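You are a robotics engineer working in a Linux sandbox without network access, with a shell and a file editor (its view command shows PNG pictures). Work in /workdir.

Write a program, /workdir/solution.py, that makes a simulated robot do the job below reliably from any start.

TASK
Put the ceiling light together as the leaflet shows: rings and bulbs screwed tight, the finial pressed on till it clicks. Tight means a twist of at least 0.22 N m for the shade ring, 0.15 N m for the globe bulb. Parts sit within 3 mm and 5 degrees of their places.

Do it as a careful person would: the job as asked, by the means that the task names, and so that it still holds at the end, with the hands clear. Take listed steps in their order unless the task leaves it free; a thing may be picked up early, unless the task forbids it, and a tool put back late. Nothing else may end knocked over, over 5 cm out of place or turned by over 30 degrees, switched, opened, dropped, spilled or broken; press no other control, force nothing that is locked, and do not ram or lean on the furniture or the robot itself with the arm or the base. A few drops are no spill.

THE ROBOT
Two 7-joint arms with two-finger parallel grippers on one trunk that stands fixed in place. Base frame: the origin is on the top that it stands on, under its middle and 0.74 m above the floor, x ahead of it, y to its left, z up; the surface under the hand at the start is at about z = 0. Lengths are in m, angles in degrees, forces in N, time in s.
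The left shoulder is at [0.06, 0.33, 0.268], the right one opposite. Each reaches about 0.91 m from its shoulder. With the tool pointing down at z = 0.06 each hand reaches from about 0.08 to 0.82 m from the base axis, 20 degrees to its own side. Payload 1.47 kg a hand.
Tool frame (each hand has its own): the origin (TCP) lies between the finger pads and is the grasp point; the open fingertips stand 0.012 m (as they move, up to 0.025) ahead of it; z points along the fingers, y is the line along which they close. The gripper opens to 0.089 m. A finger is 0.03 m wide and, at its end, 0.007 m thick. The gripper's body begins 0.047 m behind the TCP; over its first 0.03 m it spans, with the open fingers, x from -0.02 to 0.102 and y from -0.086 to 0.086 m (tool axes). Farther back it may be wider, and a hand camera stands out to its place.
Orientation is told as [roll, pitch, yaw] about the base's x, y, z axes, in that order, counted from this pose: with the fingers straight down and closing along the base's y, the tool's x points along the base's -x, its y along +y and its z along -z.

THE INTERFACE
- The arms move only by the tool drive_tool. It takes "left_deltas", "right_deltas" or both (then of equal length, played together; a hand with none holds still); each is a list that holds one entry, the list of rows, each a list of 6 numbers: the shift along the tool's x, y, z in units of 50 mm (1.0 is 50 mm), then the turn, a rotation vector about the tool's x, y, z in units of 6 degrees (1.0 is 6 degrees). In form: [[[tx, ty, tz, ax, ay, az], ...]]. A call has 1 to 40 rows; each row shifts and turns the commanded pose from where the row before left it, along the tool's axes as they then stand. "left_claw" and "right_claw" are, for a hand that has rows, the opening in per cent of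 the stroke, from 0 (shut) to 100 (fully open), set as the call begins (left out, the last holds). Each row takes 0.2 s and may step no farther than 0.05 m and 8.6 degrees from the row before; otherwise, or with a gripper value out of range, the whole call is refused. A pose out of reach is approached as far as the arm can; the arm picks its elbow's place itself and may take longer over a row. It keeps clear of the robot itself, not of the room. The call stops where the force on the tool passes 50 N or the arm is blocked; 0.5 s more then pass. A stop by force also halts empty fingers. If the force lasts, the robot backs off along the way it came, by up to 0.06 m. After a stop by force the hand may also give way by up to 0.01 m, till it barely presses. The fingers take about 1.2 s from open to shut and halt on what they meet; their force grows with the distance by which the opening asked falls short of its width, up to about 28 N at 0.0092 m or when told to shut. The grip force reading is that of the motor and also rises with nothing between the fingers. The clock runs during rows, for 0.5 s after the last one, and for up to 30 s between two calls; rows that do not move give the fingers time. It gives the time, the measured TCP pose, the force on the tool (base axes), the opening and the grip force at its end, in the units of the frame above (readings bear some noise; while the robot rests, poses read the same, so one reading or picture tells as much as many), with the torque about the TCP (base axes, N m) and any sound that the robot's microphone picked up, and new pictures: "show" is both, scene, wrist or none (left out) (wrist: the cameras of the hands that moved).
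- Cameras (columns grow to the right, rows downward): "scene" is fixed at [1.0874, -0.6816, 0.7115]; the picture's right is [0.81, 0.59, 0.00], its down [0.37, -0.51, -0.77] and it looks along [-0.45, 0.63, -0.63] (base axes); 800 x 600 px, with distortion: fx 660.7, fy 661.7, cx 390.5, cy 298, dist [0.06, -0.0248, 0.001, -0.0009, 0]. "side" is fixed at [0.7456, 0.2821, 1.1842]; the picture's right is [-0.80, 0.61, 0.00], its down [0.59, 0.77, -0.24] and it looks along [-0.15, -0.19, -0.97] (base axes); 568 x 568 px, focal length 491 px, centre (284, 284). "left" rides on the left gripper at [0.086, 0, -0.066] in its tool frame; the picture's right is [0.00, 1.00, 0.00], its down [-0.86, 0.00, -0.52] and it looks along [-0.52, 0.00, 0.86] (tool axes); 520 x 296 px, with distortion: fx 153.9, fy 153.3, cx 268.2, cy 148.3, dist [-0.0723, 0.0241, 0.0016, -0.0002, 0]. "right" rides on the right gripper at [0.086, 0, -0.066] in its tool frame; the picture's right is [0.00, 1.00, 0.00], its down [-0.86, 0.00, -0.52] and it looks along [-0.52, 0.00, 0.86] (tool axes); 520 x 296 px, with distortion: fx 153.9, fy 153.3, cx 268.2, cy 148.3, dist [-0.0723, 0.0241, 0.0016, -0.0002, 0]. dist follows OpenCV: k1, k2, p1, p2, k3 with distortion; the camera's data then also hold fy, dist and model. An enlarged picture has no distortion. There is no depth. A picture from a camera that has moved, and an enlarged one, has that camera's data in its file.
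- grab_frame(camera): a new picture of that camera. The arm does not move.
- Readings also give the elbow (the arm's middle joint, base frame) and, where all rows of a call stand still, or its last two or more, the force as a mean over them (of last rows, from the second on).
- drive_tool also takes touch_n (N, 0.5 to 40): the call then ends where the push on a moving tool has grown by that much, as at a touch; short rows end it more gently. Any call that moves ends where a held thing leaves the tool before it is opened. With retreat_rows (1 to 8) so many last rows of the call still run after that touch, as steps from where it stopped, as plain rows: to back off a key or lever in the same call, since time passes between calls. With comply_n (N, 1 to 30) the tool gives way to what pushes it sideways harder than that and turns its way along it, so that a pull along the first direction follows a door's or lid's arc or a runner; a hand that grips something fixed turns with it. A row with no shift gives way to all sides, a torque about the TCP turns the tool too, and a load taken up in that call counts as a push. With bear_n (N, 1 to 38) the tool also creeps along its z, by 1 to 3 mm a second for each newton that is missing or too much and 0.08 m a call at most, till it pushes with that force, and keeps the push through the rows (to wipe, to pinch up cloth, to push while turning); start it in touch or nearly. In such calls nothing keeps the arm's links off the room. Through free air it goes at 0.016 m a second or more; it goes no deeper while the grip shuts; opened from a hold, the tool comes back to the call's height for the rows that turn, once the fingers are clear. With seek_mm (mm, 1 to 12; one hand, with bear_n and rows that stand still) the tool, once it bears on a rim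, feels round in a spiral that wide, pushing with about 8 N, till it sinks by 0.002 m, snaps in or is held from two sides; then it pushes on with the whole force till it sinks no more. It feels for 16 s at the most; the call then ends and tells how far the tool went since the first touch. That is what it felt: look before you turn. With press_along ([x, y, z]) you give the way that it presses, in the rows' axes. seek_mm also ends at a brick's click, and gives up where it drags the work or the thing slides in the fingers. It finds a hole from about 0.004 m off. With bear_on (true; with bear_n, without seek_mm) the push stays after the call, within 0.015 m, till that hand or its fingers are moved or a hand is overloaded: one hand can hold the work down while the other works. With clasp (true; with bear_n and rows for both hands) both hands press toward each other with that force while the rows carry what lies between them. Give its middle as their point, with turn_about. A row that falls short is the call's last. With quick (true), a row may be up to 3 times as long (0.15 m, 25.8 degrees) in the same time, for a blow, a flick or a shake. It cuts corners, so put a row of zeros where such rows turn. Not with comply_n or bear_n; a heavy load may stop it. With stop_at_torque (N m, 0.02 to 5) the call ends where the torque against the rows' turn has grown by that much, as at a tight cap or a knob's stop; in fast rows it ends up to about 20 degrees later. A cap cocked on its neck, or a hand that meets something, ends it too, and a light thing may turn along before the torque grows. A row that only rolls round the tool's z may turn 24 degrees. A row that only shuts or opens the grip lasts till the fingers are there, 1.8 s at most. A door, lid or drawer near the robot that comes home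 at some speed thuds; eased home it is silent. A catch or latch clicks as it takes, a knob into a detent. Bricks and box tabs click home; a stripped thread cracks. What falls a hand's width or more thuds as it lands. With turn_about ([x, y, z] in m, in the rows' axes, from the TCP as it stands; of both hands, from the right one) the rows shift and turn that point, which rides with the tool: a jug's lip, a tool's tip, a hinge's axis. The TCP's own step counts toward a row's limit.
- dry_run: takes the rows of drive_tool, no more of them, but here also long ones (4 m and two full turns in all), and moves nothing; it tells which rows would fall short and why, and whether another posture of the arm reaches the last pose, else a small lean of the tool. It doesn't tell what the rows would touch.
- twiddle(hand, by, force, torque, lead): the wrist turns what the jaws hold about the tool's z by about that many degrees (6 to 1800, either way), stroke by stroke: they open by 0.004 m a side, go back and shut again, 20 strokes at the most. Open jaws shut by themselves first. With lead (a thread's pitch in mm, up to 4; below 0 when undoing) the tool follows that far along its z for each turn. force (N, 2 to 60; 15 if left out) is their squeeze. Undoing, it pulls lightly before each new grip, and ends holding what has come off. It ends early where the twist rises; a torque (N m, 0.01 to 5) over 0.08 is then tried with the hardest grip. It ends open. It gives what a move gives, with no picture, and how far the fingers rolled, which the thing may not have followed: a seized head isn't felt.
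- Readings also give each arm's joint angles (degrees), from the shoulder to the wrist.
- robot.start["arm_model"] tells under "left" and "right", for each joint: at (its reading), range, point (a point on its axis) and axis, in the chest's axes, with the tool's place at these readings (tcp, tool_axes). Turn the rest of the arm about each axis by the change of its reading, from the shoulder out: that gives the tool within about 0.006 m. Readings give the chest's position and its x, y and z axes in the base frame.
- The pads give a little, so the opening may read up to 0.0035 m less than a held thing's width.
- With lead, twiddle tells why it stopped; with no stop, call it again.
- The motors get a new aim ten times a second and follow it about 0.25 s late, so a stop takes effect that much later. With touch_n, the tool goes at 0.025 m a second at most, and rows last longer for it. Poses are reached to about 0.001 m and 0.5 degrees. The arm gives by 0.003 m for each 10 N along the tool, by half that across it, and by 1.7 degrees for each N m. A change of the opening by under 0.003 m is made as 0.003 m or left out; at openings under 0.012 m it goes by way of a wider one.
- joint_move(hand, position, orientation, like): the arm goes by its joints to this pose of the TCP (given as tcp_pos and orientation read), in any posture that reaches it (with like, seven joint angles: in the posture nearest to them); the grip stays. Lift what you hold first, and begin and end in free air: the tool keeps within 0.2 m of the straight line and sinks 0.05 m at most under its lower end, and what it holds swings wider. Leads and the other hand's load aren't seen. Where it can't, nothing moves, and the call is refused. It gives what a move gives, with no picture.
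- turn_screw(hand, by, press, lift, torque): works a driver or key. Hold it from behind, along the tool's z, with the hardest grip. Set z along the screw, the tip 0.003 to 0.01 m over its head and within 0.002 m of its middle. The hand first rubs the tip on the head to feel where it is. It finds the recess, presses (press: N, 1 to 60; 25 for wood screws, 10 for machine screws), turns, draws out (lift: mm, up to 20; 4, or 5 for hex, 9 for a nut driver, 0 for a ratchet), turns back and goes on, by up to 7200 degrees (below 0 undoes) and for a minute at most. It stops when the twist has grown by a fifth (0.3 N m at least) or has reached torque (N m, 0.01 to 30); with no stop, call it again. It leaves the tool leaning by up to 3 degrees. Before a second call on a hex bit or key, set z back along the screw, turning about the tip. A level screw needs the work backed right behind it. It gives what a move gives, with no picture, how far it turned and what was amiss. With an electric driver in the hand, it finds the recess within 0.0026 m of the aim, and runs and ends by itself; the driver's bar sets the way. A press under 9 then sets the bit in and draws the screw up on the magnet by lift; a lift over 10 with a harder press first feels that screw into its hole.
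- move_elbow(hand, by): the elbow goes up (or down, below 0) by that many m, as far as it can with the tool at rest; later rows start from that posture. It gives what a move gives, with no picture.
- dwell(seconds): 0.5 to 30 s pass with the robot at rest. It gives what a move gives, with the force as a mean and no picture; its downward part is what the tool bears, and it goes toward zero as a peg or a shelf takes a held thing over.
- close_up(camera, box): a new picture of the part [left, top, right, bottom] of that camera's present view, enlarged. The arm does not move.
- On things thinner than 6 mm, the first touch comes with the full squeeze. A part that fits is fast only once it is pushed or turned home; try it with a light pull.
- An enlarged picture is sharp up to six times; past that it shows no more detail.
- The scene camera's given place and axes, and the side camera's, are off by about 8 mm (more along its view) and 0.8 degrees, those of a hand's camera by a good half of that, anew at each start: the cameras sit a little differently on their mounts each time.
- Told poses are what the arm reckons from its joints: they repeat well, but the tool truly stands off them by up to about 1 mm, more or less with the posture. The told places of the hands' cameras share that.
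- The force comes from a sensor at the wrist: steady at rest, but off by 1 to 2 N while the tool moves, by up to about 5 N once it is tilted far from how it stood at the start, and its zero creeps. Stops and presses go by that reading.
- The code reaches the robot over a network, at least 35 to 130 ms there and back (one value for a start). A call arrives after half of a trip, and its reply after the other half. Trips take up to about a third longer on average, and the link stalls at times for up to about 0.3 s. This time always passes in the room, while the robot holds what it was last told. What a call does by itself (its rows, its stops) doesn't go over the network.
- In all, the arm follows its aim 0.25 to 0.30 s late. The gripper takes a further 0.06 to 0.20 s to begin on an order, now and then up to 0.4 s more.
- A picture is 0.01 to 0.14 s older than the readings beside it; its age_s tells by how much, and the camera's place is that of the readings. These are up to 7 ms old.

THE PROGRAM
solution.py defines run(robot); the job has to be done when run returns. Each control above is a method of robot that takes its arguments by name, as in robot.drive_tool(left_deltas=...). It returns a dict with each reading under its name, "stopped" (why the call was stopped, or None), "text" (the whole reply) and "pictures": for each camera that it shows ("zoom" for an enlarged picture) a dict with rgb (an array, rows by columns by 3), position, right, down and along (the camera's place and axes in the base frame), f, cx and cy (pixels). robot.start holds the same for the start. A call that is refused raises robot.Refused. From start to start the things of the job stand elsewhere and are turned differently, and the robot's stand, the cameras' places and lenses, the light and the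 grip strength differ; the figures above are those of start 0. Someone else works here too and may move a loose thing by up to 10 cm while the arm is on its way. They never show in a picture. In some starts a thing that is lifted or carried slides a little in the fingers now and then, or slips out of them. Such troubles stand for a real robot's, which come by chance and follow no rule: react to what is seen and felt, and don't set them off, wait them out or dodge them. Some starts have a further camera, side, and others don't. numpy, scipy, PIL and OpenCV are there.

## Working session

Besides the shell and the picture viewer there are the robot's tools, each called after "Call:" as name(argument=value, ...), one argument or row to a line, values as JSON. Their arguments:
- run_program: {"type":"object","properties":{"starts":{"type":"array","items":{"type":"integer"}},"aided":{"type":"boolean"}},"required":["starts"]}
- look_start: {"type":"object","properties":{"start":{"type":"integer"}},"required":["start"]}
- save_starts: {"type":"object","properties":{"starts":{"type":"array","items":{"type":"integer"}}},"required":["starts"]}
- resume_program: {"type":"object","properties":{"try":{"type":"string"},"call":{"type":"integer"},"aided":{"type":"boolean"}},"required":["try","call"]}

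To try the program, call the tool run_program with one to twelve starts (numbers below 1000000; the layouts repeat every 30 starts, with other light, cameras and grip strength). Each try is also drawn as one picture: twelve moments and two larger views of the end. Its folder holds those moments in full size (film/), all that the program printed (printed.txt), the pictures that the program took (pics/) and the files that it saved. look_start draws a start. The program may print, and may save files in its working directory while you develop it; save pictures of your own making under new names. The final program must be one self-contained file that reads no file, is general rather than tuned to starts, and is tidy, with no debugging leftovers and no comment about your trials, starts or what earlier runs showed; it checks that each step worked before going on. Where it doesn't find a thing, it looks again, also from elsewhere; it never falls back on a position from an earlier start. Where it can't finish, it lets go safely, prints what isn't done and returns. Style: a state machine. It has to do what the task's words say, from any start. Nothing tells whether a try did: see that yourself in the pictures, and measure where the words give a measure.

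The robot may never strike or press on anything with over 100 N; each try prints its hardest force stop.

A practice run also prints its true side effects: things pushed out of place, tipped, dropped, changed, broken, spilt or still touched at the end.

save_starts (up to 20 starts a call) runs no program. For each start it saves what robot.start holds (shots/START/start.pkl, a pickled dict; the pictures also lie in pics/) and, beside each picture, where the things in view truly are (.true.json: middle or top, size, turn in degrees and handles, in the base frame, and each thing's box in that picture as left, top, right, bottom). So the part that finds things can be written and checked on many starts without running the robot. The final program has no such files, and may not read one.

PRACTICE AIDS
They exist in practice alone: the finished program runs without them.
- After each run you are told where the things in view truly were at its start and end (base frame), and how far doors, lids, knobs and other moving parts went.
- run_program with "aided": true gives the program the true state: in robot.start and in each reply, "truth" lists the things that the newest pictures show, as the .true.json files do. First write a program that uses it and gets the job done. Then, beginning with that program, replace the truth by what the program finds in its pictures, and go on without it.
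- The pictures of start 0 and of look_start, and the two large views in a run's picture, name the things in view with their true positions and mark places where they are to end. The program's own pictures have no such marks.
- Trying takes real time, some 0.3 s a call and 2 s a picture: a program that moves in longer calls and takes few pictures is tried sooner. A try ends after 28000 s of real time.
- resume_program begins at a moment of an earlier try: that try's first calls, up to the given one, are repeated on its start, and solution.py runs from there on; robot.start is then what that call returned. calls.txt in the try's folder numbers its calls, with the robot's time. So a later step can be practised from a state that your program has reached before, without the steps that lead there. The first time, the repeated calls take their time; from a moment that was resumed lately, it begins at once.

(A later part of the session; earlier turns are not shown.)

```bash
cd /workdir; cat src/30_vision.py
```

```text
# ---------------------------------------------------------------- pictures

# For each material under white light: log brightness, log red/blue and log green/red, then their spreads.
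TONES, TONE_SPREADS = np.split(np.array([
    [4.85, 0.42, -0.09, 0.22, 0.07, 0.03],  # TABLE
    [4.42, 0.33, -0.07, 0.25, 0.07, 0.03],  # BOARD
    [3.46, 0.03, -0.02, 0.45, 0.14, 0.07],  # BLACK
    [4.00, 1.35, -0.33, 0.60, 0.28, 0.09],  # BRASS
    [5.20, 0.07, 0.01, 0.22, 0.13, 0.06],  # WHITE
    [4.40, 0.08, -0.03, 0.38, 0.10, 0.05],  # STEEL
    [3.80, -0.15, 0.52, 0.40, 0.20, 0.18],  # GREEN
    [4.30, 0.80, -0.34, 0.28, 0.09, 0.04],  # COPPER
    [4.42, 0.59, -0.18, 0.30, 0.10, 0.05],  # WOOD
    [3.60, 0.05, -0.02, 0.40, 0.10, 0.05],  # ROBOT
    [3.98, 0.01, -0.02, 0.45, 0.14, 0.07],  # LIT_BLACK
    [4.70, 1.15, -0.28, 0.60, 0.28, 0.09],  # LIT_BRASS
    [4.75, -0.03, 0.07, 0.22, 0.13, 0.06],  # DIM_WHITE
], np.float32), 2, axis=1)
EDGE_SCALE = np.array([0.75, 0.2, 0.12])


def tone_of(rgb):
    red, green, blue = np.moveaxis(rgb + np.float32(6), -1, 0)
    return np.log(np.stack([(red + green + blue) / 3, red / blue, green / red], -1))


def colour_of(tone):
    shares = np.exp(np.stack([0 * tone[..., 0], tone[..., 2], -tone[..., 1]], -1))
    return np.exp(tone[..., :1]) * shares / shares.mean(-1, keepdims=True) - 6


def camera_pose(picture):
    axes = np.array([picture["right"], picture["down"], picture["along"]]).T
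    return Pose(picture["position"], Rotation.from_matrix(axes).as_matrix())


class Camera:
    """A camera's lens, with what has been learnt about its mount and its colour cast."""

    def __init__(self, name, picture):
        self.name = name
        self.size = np.array(picture["rgb"].shape[1::-1])
        self.matrix = np.array([[picture["f"], 0, picture["cx"]],
                                [0, picture.get("fy", picture["f"]), picture["cy"]], [0, 0, 1]], float)
        self.distortion = np.array(picture.get("dist", np.zeros(5)), float)
        self.mount_error = Pose()
        self.mount_spread = np.array([4, 4, 7, 9, 9, 9]) * (1.5e-3 if name == "scene" else 1e-3)
        self.gain = np.ones(3, np.float32)


class View:
    """One picture without distortion; blinds are the robot's own bodies as they stood in it."""

    def __init__(self, camera, picture, blinds):
        self.camera, self.told = camera, camera_pose(picture)
        self.raw = np.ascontiguousarray(picture["rgb"], np.uint8)
        self.f, self.centre = float(picture["f"]), np.array([picture["cx"], picture["cy"]], float) - 0.5
        self.size = np.array(self.raw.shape[1::-1])
        self.slack = 0.002
        self.blinds = [body for body in blinds if self.may_show(body)]

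    @property
    def pose(self):
        return self.told * self.camera.mount_error

    def project(self, points):
        local = self.pose.inward(points)
        return self.f * local[..., :2] / np.maximum(local[..., 2:], 1e-3) + self.centre

    def rays(self, pixels):
        flat = (np.asarray(pixels, float) - self.centre) / self.f
        return unit(np.concatenate([flat, np.ones_like(flat[..., :1])], -1)) @ self.pose.R.T

    def holds(self, pixels, margin=0):
        return ((pixels >= margin) & (pixels <= self.size - 1 - margin)).all(-1)

    def scale_at(self, point):
        """Pixels per metre."""
        return self.f / max(self.pose.inward(point)[2], 0.02)

    def may_show(self, body):
        x, y, z = self.pose.inward(body.middle)
        slopes = np.concatenate([self.centre, self.size - self.centre]) / self.f
        return bool(((np.array([-x, -y, x, y]) - slopes * z) / np.hypot(1, slopes) < body.shape.reach).all())

    def colours(self, pixels):
        grid = np.asarray(pixels, np.float32).reshape(len(pixels), -1, 2)
        found = cv2.remap(self.raw, grid, None, cv2.INTER_LINEAR, borderMode=cv2.BORDER_REPLICATE)
        return found.reshape(pixels.shape[:-1] + (3,)) * self.camera.gain

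    def grid(self, stride):
        return np.stack(np.meshgrid(*(np.arange(0, n, stride) for n in self.size)), -1).astype(float)

    def expected(self, pixels, bodies):
        """What each pixel should show: the distance, the material and the body's index."""
        hits = first_hits(self.pose.p, self.rays(pixels.reshape(-1, 2)), list(bodies) + self.blinds)
        return [found.reshape(pixels.shape[:-1]) for found in hits]


class Edges:
    """The colour edges of one body in one view, sought within reach (m) of where they should be."""

    def __init__(self, view, body, others, reach):
        self.view, self.scale = view, view.scale_at(body.middle)
        local, tangent = body.shape.contour(body.pose.inward(view.pose.p),
                                            max(2.5 / self.scale, body.shape.reach / 25))
        pixels = view.project(body.pose.outward(local))
        run = unit(view.project(body.pose.outward(local + 1e-4 * tangent)) - pixels)
        normal = run[:, ::-1] * [1, -1]
        sides = np.array([-1.0, 1.0, -3.0, 3.0])[:, None, None]
        _, material, owner = view.expected(pixels + sides * normal, [body] + others)
        contrast = (TONES[material[1]] - TONES[material[0]]) / EDGE_SCALE
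        black_on_black = (PLAIN[material[:2]] == BLACK).all(0) & (owner[0] != owner[1])
        keep = (view.holds(pixels, 3) & (owner[:2] == 0).any(0) & (material != ROBOT).all(0)
                & (np.linalg.norm(contrast, axis=1) > 0.6) & ~black_on_black)
        self.local, self.normal = local[keep], normal[keep]
        self.found, self.strength = pixels[keep], np.zeros(keep.sum())
        if keep.any():
            self._search(run[keep], contrast[keep], int(np.clip(reach * self.scale, 3, 70)))

    def _search(self, run, contrast, reach, blur=1.3):
        offsets = np.arange(-reach - 5, reach + 6)
        grid = (self.found[:, None, None] + offsets[:, None, None] * self.normal[:, None, None]
                + np.array([-1.5, -0.5, 0.5, 1.5])[:, None] * run[:, None, None])
        colour = self.view.colours(grid).mean(2)
        share = np.einsum("nkc,nc->nk", tone_of(colour) / EDGE_SCALE, contrast / (contrast ** 2).sum(1)[:, None])
        rise = gaussian_filter1d(share, blur, axis=1, order=1, mode="nearest") * blur * 3.2
        peaks = (rise >= np.roll(rise, 1, 1)) & (rise > np.roll(rise, -1, 1)) & (abs(offsets) <= reach)
        merit = peaks * np.minimum(rise, 0.9) * (1 - 0.45 * abs(offsets) / reach)
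        best, rows = np.clip(merit.argmax(1), 5, len(offsets) - 6), np.arange(len(colour))
        self.strength = (peaks * rise)[rows, best]
        window = colour[rows[:, None], best[:, None] + np.arange(-5, 6)]
        jump = window[:, 7:9].mean(1) - window[:, 2:4].mean(1)
        jump -= 0.6 * jump.mean(1, keepdims=True)
        slope = gaussian_filter1d(np.einsum("nkc,nc->nk", window, jump), 0.9, axis=1, order=1, mode="nearest")
        top = 3 + slope[:, 3:8].argmax(1)
        left, middle, right = (slope[rows, top + k] for k in (-1, 0, 1))
        fine = np.clip(0.5 * (right - left) / np.maximum(2 * middle - left - right, 1e-6), -0.5, 0.5)
        self.found = self.found + (offsets[best] + top - 5 + fine)[:, None] * self.normal

    def misses(self, pose):
        """With the body at this pose, how many pixels each edge lies from the edge that was found."""
        return ((self.view.project(pose.outward(self.local)) - self.found) * self.normal).sum(1)


Fit = collections.namedtuple("Fit", "numbers bodies shifts support edges")


def fit_edges(build, spread, views, others, reaches, first=0.0):
    """Adjust the numbers that build() turns into bodies till their edges match the views.

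    spread tells how far each number may be from zero, first where they begin, and reaches (mm) how
    far each round looks for the edges. Each view may shift by its slack. The support is the share
    of the edges in sight that were found in place."""
    count = len(spread)
    scale = np.concatenate([spread, np.repeat([view.slack for view in views], 3)])
    x = np.concatenate([first / scale[:count], np.zeros(3 * len(views))])
    around = [[body for body in others if view.may_show(body)] for view in views]

    def unpack(scaled):
        numbers, shifts = np.split(scaled * scale, [count])
        return numbers, build(numbers), shifts.reshape(-1, 3)

    def misses(scaled):
        _, built, shifts = unpack(scaled)
        return np.concatenate([e.misses(built[k].pose.shifted(shifts[v])) for v, k, e in edges])

    for reach in np.array(reaches) * MM:
        (_, bodies, offsets), edges = unpack(x), []
        for v, view in enumerate(views):
            seen = [body.within(Pose(offsets[v])) for body in bodies]
            edges += [(v, k, Edges(view, body, seen[:k] + seen[k + 1:] + around[v], reach))
                      for k, body in enumerate(seen) if view.may_show(body)]
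        trust = np.clip(np.concatenate([[]] + [e.strength for _, _, e in edges]) * 2.5 - 0.5, 0, 1)
        if (trust > 0.2).sum() < 10:
            return Fit(*unpack(x), 0.0, len(trust))
        weight = np.concatenate([np.full(len(e.local), 60 / max(len(e.local), 60)) for _, _, e in edges])
        wide = np.concatenate([np.full(len(e.local), reach * e.scale) for _, _, e in edges])
        in_view = np.eye(len(views))[np.concatenate([np.full(len(e.local), v) for v, _, e in edges])]
        start = misses(x)
        ways = block_diag(np.eye(count), np.tile(np.eye(3), len(views)))
        slopes = np.stack([(misses(x + 1e-3 * way) - start) / 1e-3 for way in ways], 1)
        per_view = in_view[:, :, None] * slopes[:, None, count:]
        jacobian = np.hstack([slopes[:, :count], per_view.reshape(len(start), -1)])
        change = np.zeros(len(x))
        for tolerance in (1.0, 0.5, 0.35, 0.25, 0.18, 0.12, 0.12):
            miss = (start + jacobian @ change) / np.maximum(tolerance * wide, 1.0)
            weighted = jacobian.T * (0.5 * weight * trust / (1 + miss ** 2) ** 2)
            change = -np.linalg.solve(weighted @ jacobian + np.eye(len(x)), weighted @ start + x)
        x = x + change
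        in_place = (abs(misses(x)) < np.maximum(1.3, 0.4 * wide)) & (trust > 0.2)
    return Fit(*unpack(x), float(weight @ in_place / (weight.sum() + 5)), len(in_place))


def refine(body, views, others, reaches=(8, 4, 2, 1), shift=0.006, swing=0.25):
    """The body moved to where the views show it, and that fit."""
    fit = fit_edges(lambda x: [body.nudged(x[:3], x[3:])], [*np.broadcast_to(shift, 3), *np.broadcast_to(swing, 3)],
                    [view for view in views if view.may_show(body)], others, reaches)
    return fit.bodies[0], fit


class Clues:
    """Where a view shows each material, leaving out what the known bodies account for."""

    STRIDE = 3

    def __init__(self, view, known):
        self.view = view
        tone = tone_of(cv2.GaussianBlur(view.raw, (3, 3), 0.7) * view.camera.gain)
        odds = np.stack([(1 + (((tone - middle) / spread) ** 2).sum(-1) / 9) ** -6 / spread.prod()
                         for middle, spread in zip(TONES[:ROBOT], TONE_SPREADS)])
        self.likeness = odds / odds.sum(0)
        self.account_for(known)

    def account_for(self, known):
        view = self.view
        self.depth, material, _ = view.expected(view.grid(self.STRIDE), [b for b in known if view.may_show(b)])
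        self.known = PLAIN[material]

    def lookup(self, points, materials):
        """Whether each point can be judged in this view, and how much it looks like its material."""
        pixels = self.view.project(points)
        x, y = np.moveaxis(np.clip(pixels + 0.5, 0, self.view.size - 1).astype(int), -1, 0)
        cell = y // self.STRIDE, x // self.STRIDE
        in_front = self.depth[cell] > np.linalg.norm(points - self.view.pose.p, axis=-1) - 0.012
        telling = self.view.holds(pixels) & in_front & (self.known[cell] != materials) & (self.known[cell] != ROBOT)
        return telling, self.likeness[materials, y, x]


def evidence(body, shifts, clues, samples=24, halo=0.7):
    """For each shift of the body, how much the views speak for it: its colours on it, and not around it."""
    points, normals, materials = body.shape.skin(body.shape.reach / 10)
    points, normals = body.pose.outward(points), normals @ body.pose.R.T
    chosen = np.flatnonzero(normals[:, 2] > -0.3)
    chosen = chosen[(np.arange(1, samples + 1) * 0.618 % 1 * len(chosen)).astype(int)]
    around = body.middle + cylindrical(1.4 * body.shape.reach, circle(1, 1), 0.0)
    total = np.zeros(len(shifts))
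    for clue in clues:
        middles = body.middle + shifts
        seen = np.flatnonzero(clue.view.holds(clue.view.project(middles), -clue.view.f * body.shape.reach / 0.3))
        facing = np.maximum(unit(clue.view.pose.p - middles[seen]) @ normals[chosen].T, 0)
        telling, likeness = clue.lookup(shifts[seen, None] + points[chosen], materials[chosen])
        spill = np.multiply(*clue.lookup(shifts[seen, None] + around, np.bincount(materials[chosen]).argmax()))
        gain = likeness - 0.3 - halo * spill.mean(1, keepdims=True)
        total[seen] += (facing * telling * gain).mean(1) / 0.35
    return total


def ground_grid(low, high, step):
    return np.stack(np.meshgrid(*(np.arange(a, b, step) for a, b in zip(low, high)), 0.0), -1).reshape(-1, 3)


def laid_on(places, bodies):
    """The places, raised onto whatever lies uppermost there."""
    eye = places.mean(0) + 30 * UP
    rays = unit(places - eye)
    return places + np.outer(np.maximum(eye[2] + first_hits(eye, rays, bodies)[0] * rays[:, 2], 0), UP)


def likely_spots(postures, places, clues):
    """Yields, best first, spots where the colours suit a body: each as its postures there, best first."""
    reach = postures[0].shape.reach
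    rough = np.max([evidence(body, places, clues, 8) for body in postures[:2]], axis=0)
    places = places[np.argsort(-rough)[:2000]]
    scores = np.max([evidence(body, places, clues) for body in postures[::2]], axis=0)
    while scores.max() > 0.15:
        best = places[scores.argmax()]
        near = best + reach * ground_grid((-0.8, -0.8), (0.85, 0.85), 0.1)
        fine = np.stack([evidence(body, near, clues, 120, halo=0) for body in postures])
        yield [postures[k].within(Pose(near[fine[k].argmax()])) for k in np.argsort(-fine.max(1))]
        scores[np.linalg.norm((places - best)[:, :2], axis=1) < reach] = -1
```

```bash
cd /workdir; cat src/35_world.py
```

```text
# ---------------------------------------------------------------- what is known of the bench

WORK_AREA = np.array([[0.2, -0.68], [0.8, 0.68]])
SHARED_AREA = np.array([[0.35, -0.3], [0.7, 0.3]])


def balance_colours(views, on_board):
    """Set each camera's colour cast by the pixels that on_board(view, pixels) picks."""
    for camera in {view.camera for view in views}:
        colours = np.concatenate([view.colours(view.grid(8))[on_board(view, view.grid(8))]
                                  for view in views if view.camera is camera])
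        if len(colours) > 50:
            camera.gain = camera.gain * np.float32(colour_of(TONES[BOARD]) / np.median(colours, axis=0))


def overlap(body, other):
    """The share of a body that lies within another, round one of its own material."""
    if not (isinstance(other.shape, Lathe) and np.isin(PLAIN[body.shape.material], PLAIN[other.shape.material]).all()):
        return 0.0
    x, y, z = other.pose.inward(body.skin(0.005)).T
    return np.mean((np.hypot(x, y) < other.shape.radius + MM) & (z > -MM) & (z < other.shape.height + MM))


class World:
    """The lamp's frame, the things that stay put, the loose parts and the parts fitted so far.

    misfits are the posts whose thread didn't catch the part that is being fitted, and phantoms the
    parts that seemed to lie somewhere but couldn't be had there."""

    def __init__(self):
        self.frame = self.board = Pose()
        self.fixtures, self.leaflet, self.loose, self.phantoms = [], [], [], []
        self.fitted, self.misfits = {}, set()

    def lamp(self, frame):
        """The canopy and the parts that sit on it without play."""
        screwed = [body for body in self.fitted.values() if body.shape.pitch]
        return [body.within(frame) for body in [DISH, ROD] + SOCKETS + screwed]

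    def surroundings(self):
        slipped_on = [body.within(self.frame) for body in self.fitted.values() if not body.shape.pitch]
        return self.fixtures + self.leaflet + self.loose + slipped_on

    def bodies(self, without=None):
        return [body for body in self.lamp(self.frame) + self.surroundings() if body is not without]

    def open_posts(self, kind):
        return [post for post in kind.posts if (kind, post) not in self.fitted]

    def loose_parts(self, kind):
        return [body for body in self.loose if body.shape is kind]

    def missing(self, kind):
        return len(self.open_posts(kind)) - len(self.loose_parts(kind))

    def headroom(self, points, margin=0.0):
        """How far the lowest of these points stands over the table or the board, widened by margin."""
        on_board = (abs(self.board.inward(points)[:, :2]) < WORK_BOARD.shape.half[:2] + margin).all(1)
        return float((points[:, 2] - on_board * WORK_BOARD.shape.height).min())

    def _set_lamp(self, frame):
        self.frame = frame
        self.fixtures = [body.within(frame) for body in [WORK_BOARD] + CLEATS + HOLDERS]
        self.board = self.fixtures[0].pose

    def _shows_board(self, view, pixels):
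        return view.expected(pixels, self.bodies())[1] == BOARD

    def _place_lamp(self, views, on_board):
        """Put the canopy where the colours suit it best. Tells whether they suit it well."""
        balance_colours(views, on_board)
        clues = [Clues(view, []) for view in views]
        places = ground_grid(*SHARED_AREA, 0.012) + WORK_BOARD.shape.height * UP
        copper = evidence(DISH, places, clues, 40)
        kept, turns = np.argsort(-copper)[:60], [Pose(R=spin(UP, angle)) for angle in range(-60, 60, 6)]
        black = np.array([np.mean([evidence(socket.within(turned), places[kept], clues) for socket in SOCKETS], 0)
                          for turned in turns])
        k, place = np.unravel_index((black + copper[kept]).argmax(), black.shape)
        self._set_lamp(turns[k].shifted(places[kept[place]]))
        return black[k, place] + copper[kept[place]] > 0.3

    def spot_lamp(self, views):
        """Find the canopy roughly, at first with a mere guess at where the board lies. Tells whether it shows."""
        def central(view, pixels):
            rays = view.rays(pixels)
            ground = view.pose.p + rays * view.pose.p[2] / np.maximum(-rays[..., 2:], 1e-3)
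            return (abs(ground[..., :2] - SHARED_AREA.mean(0)) < [0.15, 0.4]).all(-1)

        self._place_lamp(views, central)
        return self._place_lamp(views, self._shows_board)

    def calibrate(self, near, far):
        """Measure the canopy's place, and with it how the cameras sit and tint. Tells whether that worked."""
        views = near + [far]
        cameras = list(dict.fromkeys(view.camera for view in views))

        def build(x):
            for camera, error in zip(cameras, x[3:].reshape(-1, 6)):
                camera.mount_error = Pose(error[:3], turn(error[3:]))
            return self.lamp(self.frame * Pose([x[0], x[1], 0], spin(UP, x[2])))

        self._place_lamp(near, self._shows_board)
        balance_colours(views, self._shows_board)
        spread = np.concatenate([[0.012, 0.012, 5]] + [camera.mount_spread for camera in cameras])
        # The far view can be off by more than the edges are sought, so its camera is tried at several aims.
        swings = [np.zeros(3)] + [0.025 * heading(bearing) for bearing in range(0, 360, 60)]
        fit = max((fit_edges(build, spread, views, self.fixtures, (25, 15, 10, 6, 4, 2, 1, 1),
                             np.pad(swing, (len(spread) - 3, 0))) for swing in swings), key=lambda fit: fit.support)
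        self._set_lamp(build(fit.numbers)[0].pose)
        return fit.support > 0.6

    def find_leaflet(self, views):
        clues = [Clues(view, self.lamp(self.frame) + self.fixtures) for view in views]
        places = ground_grid((0.15, -0.3), (0.45, 0.3), 0.012)
        guesses = [LEAFLET.within(Pose(R=spin(UP, angle))) for angle in range(-30, 31, 5)]
        scores = np.array([evidence(guess, places, clues, 200, halo=0) for guess in guesses])
        k, place = np.unravel_index(scores.argmax(), scores.shape)
        guess = guesses[k].within(Pose(places[place]))
        slides = np.outer(np.linspace(-0.16, 0.16, 9), guess.pose.R[:, 1])
        self.measure_leaflet([guess.within(Pose(slide)) for slide in slides], views)

    def measure_leaflet(self, guesses, views):
        others = [body for body in self.bodies() if body not in self.leaflet]
        fit = max((fit_edges(lambda x: [guess.nudged([x[0], x[1], 0], x[2] * UP)], [0.02, 0.02, 0.1], views,
                             others, (40, 30, 20, 12, 6, 4)) for guess in guesses), key=lambda fit: fit.support)
        if fit.support > 0.4:
            self.leaflet = fit.bodies

    def register(self, views, others=()):
        """Measure the lamp as the first view sees it, and shift the other views to agree. Tells whether it shows."""
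        start = self.frame.at_height(WORK_BOARD.shape.height)
        for view in views:
            view.slack = 1e-5 if view.camera is views[0].camera else 0.002
        fit = fit_edges(lambda x: self.lamp(start * Pose(x[:3], spin(UP, x[3]))), [0.002, 0.002, 0.0003, 2],
                        views, self.surroundings() + list(others), (6, 3, 1.5, 1))
        if fit.support > 0.33:
            self.frame = fit.bodies[0].pose
            for view, shift in zip(views, fit.shifts):
                view.told, view.slack = view.told.shifted(-shift), view.slack / 8
        return fit.support > 0.33

    def _settle(self, guess, views, others, reaches, swing):
        """A part as the views show it, resting on the bench if it is near it, and that fit."""
        found, fit = refine(guess, views, others, reaches, (0.006, 0.006, 0.002), swing)
        # By the board's edge a part may rest on either level.
        gaps = {round(self.headroom(found.skin(0.003), margin), 4) for margin in (-0.006, 0.0)}
        rests = [found.within(Pose(-gap * UP)) for gap in gaps if gap < 0.005 and fit.support > 0.2]
        found, fit = max((refine(rest, views, others, (4, 2, 1), (0.004, 0.004, 1e-5), swing) for rest in rests),
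                         key=lambda entry: entry[1].support, default=(found, fit))
        if found.shape.two_ended and found.tilt > 120:
            found = found.nudged(0.0, np.pi * found.pose.R[:, 0])
        return found, fit

    def measure(self, body, views, reaches=(8, 4, 2, 1)):
        """Measure a part. It is taken to stand plumb or to lie flat, unless another tilt fits clearly better."""
        kind, others, post = body.shape, self.bodies(without=body), self.post_under(body)
        tilt = min((0, kind.lying), key=lambda tilt: abs(tilt - body.tilt))
        level = Body(kind, body.pose.turned(aligning(body.pose.axis, heading(bearing_of(body.pose.axis), 90 - tilt)),
                                            body.point(kind.waist)))
        found = [self._settle(level.within(Pose(lift * UP)), views, others, reaches[-3:], (1e-5, 1e-5, 0.25))
                 for lift in ((0, 0.005, -0.005) if post else (0,))]
        best = max(found, key=lambda entry: entry[1].support)
        if post and kind is not SHADE:
            return best
        free = self._settle(body, views, others, reaches, 0.25)
        return free if free[1].support > best[1].support + 0.1 else best

    def _best_of(self, guesses, views):
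        """Of several guesses at one part, the one that fits best, measured."""
        rough = sorted((refine(guess, views, self.bodies(), (6, 3, 1.5), swing=0.08) for guess in guesses),
                       key=lambda found: -found[1].support)
        return max((self.measure(body, views, (5, 3, 1.5)) for body, _ in rough[:2]),
                   key=lambda found: found[1].support + 0.08 * (found[0].tilt < 10 and found[0].shape.two_ended))

    def discover(self, kind, views):
        """Look all over these views for parts of a kind that aren't accounted for."""
        if not self.missing(kind):
            return
        clues = [Clues(view, self.bodies()) for view in views]
        level = [body for body in self.bodies() if body.shape in (WORK_BOARD.shape, DISH.shape, SHADE)]
        places = laid_on(ground_grid(*WORK_AREA, max(0.005, kind.radius / 6)), level)
        for body in self.loose:
            if body.shape is not SHADE:
                places = places[np.linalg.norm((places - body.middle)[:, :2], axis=1) > body.shape.radius + 0.005]
        on_posts = [[kind.at_home(post).within(self.frame.shifted(kind.thread / 2 * UP))]
                    for post in self.open_posts(kind)]
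        spots = itertools.islice(likely_spots(kind.postures, places, clues), self.missing(kind) + 6)
        doubtful = []
        for guesses in itertools.chain(spots, on_posts):
            guesses = [guess for guess in guesses if not self._is_known(guess)]
            if not guesses:
                continue
            body, fit = self._best_of(guesses, views)
            credence = fit.support * fit.edges / (fit.edges + 25)
            if credence > 0.52:
                self._admit(body)
                for clue in clues:
                    clue.account_for(self.bodies())
            elif credence > 0.36:
                doubtful.append((credence, body))
            if not self.missing(kind):
                break
        for _, body in sorted(doubtful, key=lambda entry: -entry[0]):
            self._admit(body)

    def _is_known(self, body):
        return any(other.shape is body.shape and norm(other.middle - body.middle) < body.shape.radius
                   for other in self.loose + self.phantoms)

    def _admit(self, body):
        apart = max(overlap(body, other) for other in self.bodies()) < 0.3
        if apart and self.missing(body.shape) and not self._is_known(body):
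            self.loose.append(body)

    def disbelieve(self, parts):
        self.loose = [body for body in self.loose if body not in parts]
        self.phantoms += parts

    def follow(self, part, views):
        """Measure a loose part anew. Gives it as it lies now, or None if it has left its place."""
        self.loose.remove(part)
        found = [self.measure(part, views)]
        if part.shape is FINIAL or found[0][1].support < 0.6:
            ground = Pose(np.append(part.middle[:2], part.skin(0.003)[:, 2].min()))
            found.append(self._best_of([posture.within(ground) for posture in part.shape.postures], views))
        body, fit = max(found, key=lambda entry: entry[1].support + 0.03 * (entry is found[0]))
        if fit.support < 0.35:
            self.disbelieve([part])
            return None
        self.loose.append(body)
        return body

    def review(self, parts, views):
        """Drop those of these loose parts that the views show to be gone, and seek them again."""
        for part in parts:
            found, fit = self.measure(part, views)
            shifted = fit.support > 0.5 and norm(found.middle - part.middle) > 0.008
            if fit.edges > 60 and (shifted or fit.support < 0.25):
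                self.loose.remove(part)
                self.discover(part.shape, views)

    def post_under(self, part):
        """The post that a loose part has been set onto, if any."""
        for post in self.open_posts(part.shape):
            x, y, z = (self.frame * post.pose).inward(part.pose.p)
            if np.hypot(x, y) < 0.007 and part.shape.home - 0.005 < z < post.shape.height - 0.005 and part.tilt < 30:
                return post
        return None

    def posts_for(self, part):
        """The posts on which a part may yet be fitted."""
        posts = [post for post in self.open_posts(part.shape) if post not in self.misfits]
        under = self.post_under(part)
        return [under] if under in posts else posts

    def note_fitted(self, kind, post):
        self.fitted[kind, post] = kind.at_home(post)
        self.misfits, self.phantoms = set(), []

    def note_misfit(self, kind, post):
        self.misfits.add(post)
        if self.misfits.issuperset(self.open_posts(kind)):
            self.misfits = {post} if len(self.misfits) > 1 else set()
```

```bash
cd /workdir; cat src/70_job.py
```

```text
# ---------------------------------------------------------------- the job

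# Where the left hand stands to look: x and y from the lamp, its height and its yaw. The right hand mirrors them.
LAMP_STANDS = ((0.01, -0.02, 0.21, 295), (-0.01, 0.02, 0.25, 120))
SIDE_STANDS = ((-0.02, 0.22, 0.3, 100),)
SEARCH_STANDS = ((-0.1, 0.42, 0.27, 200), (0.08, 0.36, 0.27, 150), (0.08, 0.1, 0.27, 200), (-0.1, 0.12, 0.28, 160))
HALF_TURNS, SIDE_TURNS = np.array([0, 180]), np.array([90, 135, 180, 225, 270])
EASIEST_FIRST = (SHADE, BULB, SLEEVE, RING, TUBE, FINIAL)
SETBACKS_ALLOWED = 16


class State(enum.Enum):
    SURVEY = "survey"
    CHOOSE = "choose"
    SEARCH = "search"
    APPROACH = "approach"
    GRASP = "grasp"
    SET_ASIDE = "set_aside"
    CARRY = "carry"
    INSERT = "insert"
    SCREW = "screw"
    RELEASE = "release"
    PRESS = "press"
    CHECK = "check"
    RECOVER = "recover"
    FINISH = "finish"
    DONE = "done"


class Job:
    """The state machine: each state is a method that gives the next state or raises a Setback."""

    def __init__(self, robot):
        self.rig, self.world = Rig(robot), World()
        self.arm = self.rig.arms[0]
        self.surveyed = False
        self.kind = self.pick = self.place = None
        self.load = self.left_at = self.fastened = None
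        self.setbacks, self.shunned = [], []

    def run(self):
        state = State.SURVEY
        while state is not State.DONE:
            try:
                state = getattr(self, state.value)()
            except (Setback, self.rig.robot.Refused) as trouble:
                self.setbacks.append(str(trouble))
                state = State.RECOVER
            if len(self.setbacks) >= SETBACKS_ALLOWED and state is not State.DONE:
                state = State.FINISH

    # -------- moves and looks that the states share

    def rise(self):
        goal = aloft(self.arm.aim, self.load)
        for _ in range(2):
            if goal.p[2] > self.arm.aim.p[2] + 0.005:
                stopped = self.arm.follow([(self.arm.aim.toward(goal, 0.25), 0.01), (goal, 0.03)], rest=1)
                if stopped:
                    raise Setback(stopped)

    def travel(self, goal, low=None, rolling=False):
        """Go to a pose in free air, in a posture that suits the work to be done below it."""
        if not low and norm(self.arm.pose.p - goal.p) < 0.003 and self.arm.pose.degrees_to(goal) < 2:
            return
        planner = Planner(self.world, self.arm)
        cost, joints = planner.stance(goal, low, rolling)
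        if not np.isfinite(cost):
            raise Setback("a pose is out of reach")
        self.rise()
        try:
            for via in planner.route(self.arm.joints, joints, self.load):
                self.arm.fly(via)
            self.arm.fly(joints, goal)
        except self.rig.robot.Refused:
            nearer = aloft(self.arm.aim.toward(goal, 0.3), self.load)
            if planner.room(nearer, self.arm.width) > 0.015 and np.isfinite(planner.stance(nearer).cost):
                self.arm.move(nearer)
            raise

    def use(self, arm):
        """Work with this arm from now on, with the other one out of the way."""
        if arm is not self.arm:
            self.travel(self.arm.lookout)
            self.arm = arm

    def look_from(self, pose):
        self.travel(pose)
        self.arm.hold(opening=FULL_OPENING)
        return self.rig.look_down(self.arm)

    def tour(self, stands, further=0):
        poses = [Pose(self.world.frame.at_height(0).p + [x, y * self.arm.sign, z],
                      tool_axes((yaw + further) * self.arm.sign)) for x, y, z, yaw in stands]
        return [self.look_from(pose) for pose in poses if self.arm.model.solve(pose) is not None]

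    def look_over_bench(self):
        return [self.rig.look_at(self.world.frame.p + [-0.02, y, 0], 0.21) for y in (0, -0.37, 0.37)]

    def look_at_lamp(self, part):
        """Views of a part at the lamp, all made to agree with the hand's camera about the lamp's place."""
        middle = self.world.frame.p + 0.05 * UP
        views = [self.rig.look_at(part.middle, part.shape.reach + 0.015, self.arm),
                 self.rig.look_at(middle, 0.14), self.rig.look_at(middle, 0.14, self.arm)]
        if not self.world.register(views, [part]):
            raise Setback("the lamp doesn't show where it stood")
        return views[:2]

    def measure_load(self, views):
        """Measure how the part sits in the fingers. Tells whether it showed well enough for that."""
        if not self.arm.holds(self.kind):
            raise Setback(f"the {self.kind.name} is not in the fingers")
        views[0].slack = 1e-5
        part, fit = max((refine(self.held, views, self.world.bodies(), reaches, shift=0.003, swing=0.1)
                         for reaches in ((3, 2, 1, 0.7), (12, 8, 5, 3, 2, 1, 0.7))), key=lambda found: found[1].support)
        if fit.support > 0.3:
            self.load = part.within(self.arm.pose.inverse())
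        return fit.support > 0.3

    @property
    def held(self):
        return self.load.within(self.arm.pose)

    @property
    def post(self):
        return self.place.post.within(self.world.frame)

    @property
    def height(self):
        """The height of the held part's foot over its post's foot."""
        return self.held.pose.p[2] - self.post.pose.p[2]

    def over_post(self, height):
        """The tool's pose that holds the part upright on its post's axis, with its foot at this height."""
        axes = aligning(self.arm.aim.R @ self.load.pose.axis, UP) @ self.arm.aim.R
        return Pose(self.post.point(height) - axes @ self.load.pose.p, axes)

    def downward(self):
        return (self.arm.aim.R.T @ -UP).tolist()

    def let_go(self):
        self.load = None
        self.arm.hold(opening=self.arm.width + 0.012)
        self.rise()

    def lay_down(self, tool):
        self.travel(aloft(tool, self.load), tool)
        self.arm.follow([(tool.shifted(0.006 * UP), 0.005), (tool.shifted(-0.001 * UP), 0.001)], touch_n=3)
        self.let_go()

    def put_back(self):
        """Set the held part down where it was taken, or leave it on its post if it is on one."""
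        if self.world.post_under(self.held):
            self.let_go()
        else:
            self.lay_down(self.pick.tool)

    def look_below(self):
        """Look around the hand for the part that it was after."""
        self.arm.move(self.arm.aim.shifted(0.04 * UP), opening=FULL_OPENING)
        below = self.arm.pose.at_height(0.02).p
        self.world.discover(self.kind, [self.rig.look_at(below, 0.2, arm) for arm in (self.arm, None)])

    def comes_off(self, post):
        """Try with a light pull whether the held part comes off this post. If not, the thread has caught it."""
        caught = self.arm.follow([(self.arm.aim.shifted(0.012 * UP), 0.002)], touch_n=8)
        if caught:
            self.world.misfits.discard(post)
        return not caught

    def try_another_post(self):
        """The thread hasn't caught the part: take it on to another post, or leave that to a better grasp."""
        self.world.note_misfit(self.kind, self.place.post)
        self.setbacks.append(f"the thread didn't catch the {self.kind.name}")
        posts = self.world.posts_for(self.held)
        onward = can_screw(self.load) and Planner(self.world, self.arm).best_place(self.load, posts)
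        return State.CARRY if onward and self.comes_off(self.place.post) else State.RELEASE

    # -------- the states

    def survey(self):
        """Find the lamp, calibrate the cameras on it, and find the leaflet and the parts."""
        further, views, near = -20 * len(self.setbacks), [], []
        for self.arm in self.rig.arms:
            views.append(self.look_from(self.arm.lookout.shifted([0, -0.02 * self.arm.sign * len(self.setbacks), 0])))
        overview = self.rig.overview()
        inward = [self.rig.look_at([*SHARED_AREA.mean(0), 0], 0.25, arm) for arm in self.rig.arms]
        if not self.world.spot_lamp([overview] + inward):
            raise Setback("the canopy doesn't show")
        bench = self.look_over_bench()
        for arm in self.rig.arms:
            self.use(arm)
            near += self.tour(LAMP_STANDS, further)
            views += self.tour(SIDE_STANDS)
        if not self.world.calibrate(near, bench[0]):
            raise Setback("the canopy can't be measured")
        self.world.find_leaflet([overview] + inward + near)
        for kind in EASIEST_FIRST:
            self.world.discover(kind, views + near + bench)
        self.surveyed = True
        return State.SEARCH if any(map(self.world.missing, LEAFLET_ORDER)) else State.CHOOSE

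    def search(self):
        """Look for the missing parts from other places."""
        for arm in sorted(self.rig.arms, key=lambda arm: arm is not self.arm):
            if any(map(self.world.missing, LEAFLET_ORDER)):
                self.use(arm)
                views = self.tour(SEARCH_STANDS[::-1], 25 * (len(self.setbacks) % 4)) + [self.look_from(arm.lookout)]
                views += self.look_over_bench()
                for kind in EASIEST_FIRST:
                    self.world.discover(kind, views)
        if self.kind and not self.world.loose_parts(self.kind):
            self.world.phantoms.clear()
            raise Setback(f"no {self.kind.name} is to be seen")
        return State.CHOOSE

    def choose(self):
        """Choose the next part in the leaflet's order, the hand and the grasp."""
        self.kind = next(filter(self.world.open_posts, LEAFLET_ORDER), None)
        if not self.kind:
            return State.FINISH
        parts = self.world.loose_parts(self.kind)
        if not parts:
            return State.SEARCH
        parts = [part for part in parts if self.world.headroom(part.skin(0.005)) > 0.012] or parts
        for ignored in ([], self.world.loose):
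            planners = [(part, Planner(self.world, arm, ignored + [part]))
                        for part in parts for arm in self.rig.arms if arm.model.within_reach(part.middle)]
            offers = [pick for part, planner in planners for pick in planner.offers(part, self.shunned)]
            self.pick = (first_of_best_plan(offers, parts, self.world.open_posts(self.kind))
                         or cheapest(pick for part, planner in planners for pick in planner.picks(part, self.shunned)))
            if self.pick:
                self.shunned.append(self.pick.tool)
                return State.APPROACH
        self.setbacks.append(f"no {self.kind.name} lies so that it can be taken")
        self.world.disbelieve(parts)
        return State.CHOOSE

    def approach(self):
        """Bring the hand just over the part, and see on the way whether the part is still there."""
        part, tool = self.pick.part, self.pick.tool
        self.use(self.pick.arm)
        self.travel(aloft(tool), tool, self.world.post_under(part) and can_screw(as_held(part, tool)))
        self.arm.hold(opening=self.pick.opening)
        around = [self.rig.look_at(part.middle, 0.15, arm) for arm in (self.arm, None)]
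        self.world.review([other for other in self.world.loose
                           if other is not part and norm(other.middle - part.middle) < 0.15], around)
        self.aim_at_part(around[1:])
        tips = self.pick.tool.outward(hand_points(self.pick.opening))[:, 2].min()
        self.arm.move(self.pick.tool.shifted((self.pick.part.skin(0.005)[:, 2].max() + 0.02 - tips) * UP))
        self.aim_at_part([self.rig.look_at(part.middle, 0.1)])
        return State.GRASP

    def aim_at_part(self, further_views):
        """Measure the chosen part closely and adapt the grasp to it."""
        before = self.pick.part
        close = self.rig.look_at(before.middle, self.kind.reach + 0.02, self.arm)
        close.slack = 1e-5
        part = self.world.follow(before, [close] + further_views)
        if part and norm(part.middle - before.middle) < 0.008:
            planner = Planner(self.world, self.arm, [part])
            meant = self.pick.tool.shifted(part.middle - before.middle)
            tool = min((tool for _, tool, _ in planner.grasps(part)), default=None,
                       key=lambda tool: tool.degrees_to(meant) + norm(tool.p - meant.p) / 0.01)
            if tool and tool.degrees_to(meant) < 12:
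                self.pick = self.pick._replace(part=part, tool=tool)
                return
        raise Setback(f"the {self.kind.name} doesn't lie as it did")

    def grasp(self):
        """Go down around the part, shut the fingers and lift it."""
        part, tool = self.pick.part, self.pick.tool
        self.arm.follow([(tool.at_height(self.arm.aim.p[2]), 0.004), (tool, 0.004)], touch_n=4)
        if self.arm.pose.p[2] > tool.p[2] + 0.003:
            raise Setback("the fingers met something on their way down")
        self.arm.hold(opening=0)
        self.world.loose.remove(part)
        if not self.arm.holds(self.pick):
            self.arm.hold(opening=self.pick.opening)
            raise Setback(f"the fingers didn't close on the {self.kind.name}")
        self.load, self.fastened = as_held(part, self.arm.pose), None
        post = self.world.post_under(part)
        if not post:
            self.world.misfits.clear()
        elif post is self.pick.post and can_screw(self.load):
            self.place = Place(0, post, tool)
            self.look_at_lamp(part)
            return State.SCREW
        elif not self.comes_off(post):
            raise Setback(f"the {self.kind.name} doesn't come off its post")
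        self.rise()
        return State.CARRY if self.pick.post else State.SET_ASIDE

    def set_aside(self):
        """Lay a part that can't be fitted from this grasp where it is easy to take."""
        spot = Planner(self.world, self.arm).clear_spot(self.pick.part, self.pick.tool)
        self.setbacks.append(f"the {self.kind.name} couldn't be fitted as it was held")
        self.lay_down((spot or self.pick).tool)
        self.look_below()
        return State.CHOOSE

    def carry(self):
        """Bring the part over its post and line it up by what the cameras show of both."""
        self.rise()
        self.measure_load([self.rig.look_at(self.held.middle, self.kind.reach + 0.015, self.arm)])
        planner, posts = Planner(self.world, self.arm), self.world.posts_for(self.held)
        self.place = (planner.best_place(self.load, [post for post in posts if post is self.pick.post])
                      or planner.best_place(self.load, posts))
        if not self.place:
            return State.SET_ASIDE
        self.travel(aloft(self.place.tool, self.load), self.place.tool, can_screw(self.load))
        mouth = self.post.shape.height
        self.arm.move(self.over_post(mouth + 0.02))
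        if not self.measure_load(self.look_at_lamp(self.held)):
            raise Setback(f"the {self.kind.name} doesn't show in the fingers")
        self.arm.move(self.over_post(mouth + 0.005), step=0.006)
        return State.INSERT

    def insert(self):
        """Lower the part onto its post, feeling for the way in if it catches."""
        self.rig.sounds.clear()
        kind, rest = self.kind, self.kind.home + self.kind.thread
        stages = [(self.post.shape.height - 0.005, 0.002), (rest + 0.004, 0.005), (kind.home - 0.003, 0.0015)]
        for feel in (4, 6, None):
            self.arm.follow([(self.arm.aim.shifted((height - self.height) * UP), step)
                             for height, step in stages if height < self.height] or [(self.arm.aim, 1)], touch_n=4)
            if feel and self.height > rest + 0.003 and self.arm.holds(kind):
                self.arm.hold(2, bear_n=7, seek_mm=feel, press_along=self.downward())
            if not self.arm.holds(kind):
                raise Setback(f"the {kind.name} left the fingers")
            if kind.pitch and self.height < rest - kind.thread / 2:
                return self.try_another_post()
            if self.height < rest + 0.003:
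                return State.SCREW if can_screw(self.load) else State.RELEASE
        raise Setback(f"the {kind.name} doesn't go onto its post")

    def screw(self):
        """Turn the part stroke by stroke till it resists, then tighten it. If it binds early, turn it back."""
        arm, kind, height = self.arm, self.kind, self.height
        about = Pose(self.load.point(kind.waist), aligning(UP, -self.load.pose.axis))
        to_turn, slack_twist = 360 * (kind.thread / kind.pitch + 1.5), arm.reading("ft_torque")[2]
        while to_turn > 0:
            stroke, before = arm.model.roll_left(arm.joints), arm.pose.p[2]
            resists = stroke and arm.twist(stroke, about, step=16, bear_n=4, stop_at_torque=0.42 * kind.twist)
            height, to_turn = max(height + arm.pose.p[2] - before, kind.home), to_turn - max(stroke, 60)
            twist = resists and self.tighten(about, slack_twist)
            if twist:
                if height < kind.home + 0.6 * kind.thread:
                    self.fastened = f"tightened to {twist:.2f} N m"
                    return State.RELEASE
                arm.twist(-arm.model.roll_left(arm.joints, -1), about, bear_n=2)
            arm.hold(opening=kind.width + 0.01)
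            arm.move(Pose(self.post.point(height + kind.waist + TOP_GRIP), aligning(arm.aim.axis, -UP) @ arm.aim.R))
            arm.twist(-arm.model.roll_left(arm.joints, -1), rest=1)
            slack_twist = arm.reading("ft_torque")[2]
            arm.hold(opening=0)
            about = Pose()
            self.load = Body(kind, Pose(self.post.point(height))).within(arm.pose.inverse())
            if not arm.holds(kind):
                raise Setback(f"the fingers lost the {kind.name}")
        return self.try_another_post()

    def tighten(self, about, slack_twist):
        """Turn on degree by degree till the twist, which chatters, averages what the part needs. Gives that mean."""
        felt = collections.deque(np.zeros(5), maxlen=5)
        for _ in range(45):
            self.arm.twist(1.0, about, rest=1)
            felt.append(self.arm.reading("ft_torque")[2] - slack_twist)
            if np.mean(felt) >= self.kind.twist:
                return np.mean(felt)
        return None

    def listen_for_click(self):
        self.fastened = "clicked home" if self.rig.heard("snap", "click") else None
        return self.fastened

    def release(self):
        """Open the fingers and take the hand off the part."""
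        height = np.clip(self.height, self.kind.home, self.kind.home + self.kind.thread * (not self.fastened))
        self.left_at = Body(self.kind, Pose(self.post.point(height)))
        self.let_go()
        if self.kind is FINIAL:
            self.listen_for_click()
        return State.CHECK

    def press(self):
        """Press the finial home with the shut fingertips, ever harder, till it clicks."""
        arm, tips = self.arm, finger_reach(0) * UP
        top = self.kind.home + self.kind.height + tips[2]
        outward = heading(bearing_of(self.post.pose.p - arm.model.points[1]))
        yaws = bearing_of(outward) + HALF_TURNS
        self.travel(Planner(self.world, arm).stand_over([self.post.point(top + 0.03)], yaws))
        self.look_at_lamp(self.kind.at_home(self.post))
        arm.hold(opening=0)
        arm.move(Pose(self.post.point(top + 0.012), arm.aim.R))
        arm.follow([(arm.aim.shifted(-0.016 * UP), 0.002)], touch_n=4)
        touch, pushed = arm.pose.outward(tips), np.zeros(3)
        for count in range(22):
            force, stray = arm.reading("ft_force"), arm.pose.outward(tips) - touch
            if self.listen_for_click() or norm(stray) > 0.006:
                break
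            # The arm gives outward as the push grows, and a finial that sticks is rocked a little.
            step = (0.00015 * force - 0.7 * stray) * [1, 1, 0] - (force[2] < 39) * 0.0025 * (UP + 0.25 * outward)
            step += (force[2] > 30) * 0.002 * heading(90 * count)
            pushed += step
            if arm.push(step):
                break
        arm.push(0.004 * UP - pushed, rows=4)
        self.listen_for_click()
        self.rise()
        arm.hold(opening=FULL_OPENING)
        return State.CHECK

    def check(self):
        """See whether the part sits in its place; in doubt, look from another side too."""
        kind, post = self.kind, self.place.post
        for last in (False, True):
            views = self.look_at_lamp(self.left_at)
            part, fit = self.world.measure(self.left_at, views)
            x, y, z = part.middle - kind.at_home(self.post).middle
            # A click or a twist has told more than a picture can.
            doubt = 0.005 if self.fastened else 0.003
            in_place = fit.support > 0.3 and max(np.hypot(x, y), abs(z)) < doubt and part.tilt < 5
            if in_place and (self.fastened or not (kind.pitch or kind is FINIAL)):
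                print(f"Fitted: {kind.name}, {self.fastened or 'seated'}.")
                self.world.note_fitted(kind, post)
                self.setbacks, self.shunned = [], []
                return State.CHOOSE
            if last or fit.support > 0.5 and not self.fastened and self.world.post_under(part):
                break
            yaws = bearing_of(-self.arm.pose.R[:, 0]) + SIDE_TURNS
            stands = np.linspace(self.post.pose.p, self.world.frame.p + 0.02 * UP, 4)[:3] + 0.19 * UP
            self.travel(Planner(self.world, self.arm).stand_over(stands, yaws))
        self.setbacks.append(f"the {kind.name} isn't home yet")
        if kind is FINIAL and self.world.post_under(part):
            return State.PRESS
        if fit.support > 0.3:
            self.world.loose.append(part)
        return State.CHOOSE

    def recover(self):
        """After a setback, try again with the part in the hand, or free the hand and see how things lie."""
        self.rig.call("dwell", seconds=1.5)
        self.arm.aim = self.arm.pose
        if not self.surveyed:
            return State.SURVEY
        if self.load and self.arm.width > 0.0015:
            on_post = self.world.post_under(self.held)
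            if len(self.setbacks) % 3 and self.arm.holds(self.kind) and not on_post:
                return State.CARRY
            self.put_back()
        self.load = None
        self.rise()
        if self.kind and self.world.missing(self.kind):
            self.look_below()
        for leaflet in self.world.leaflet:
            views = [self.rig.look_at(leaflet.middle, 0.27, arm) for arm in (self.arm, None)]
            self.world.measure_leaflet([leaflet], views)
        return State.CHOOSE

    def finish(self):
        """Let go of anything held, take the hands away and tell how the job stands."""
        for step in (lambda: self.load and self.put_back(), lambda: self.travel(self.arm.lookout)):
            try:
                step()
            except (Setback, self.rig.robot.Refused) as trouble:
                self.setbacks.append(str(trouble))
        left = [f"{len(self.world.open_posts(kind))} x {kind.name}" for kind in LEAFLET_ORDER
                if self.world.open_posts(kind)]
        if left:
            print(f"Not fitted: {', '.join(left)}. Last trouble: {self.setbacks[-1]}.")
        else:
            print("The light is put together.")
        return State.DONE


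def run(robot):
    Job(robot).run()
```

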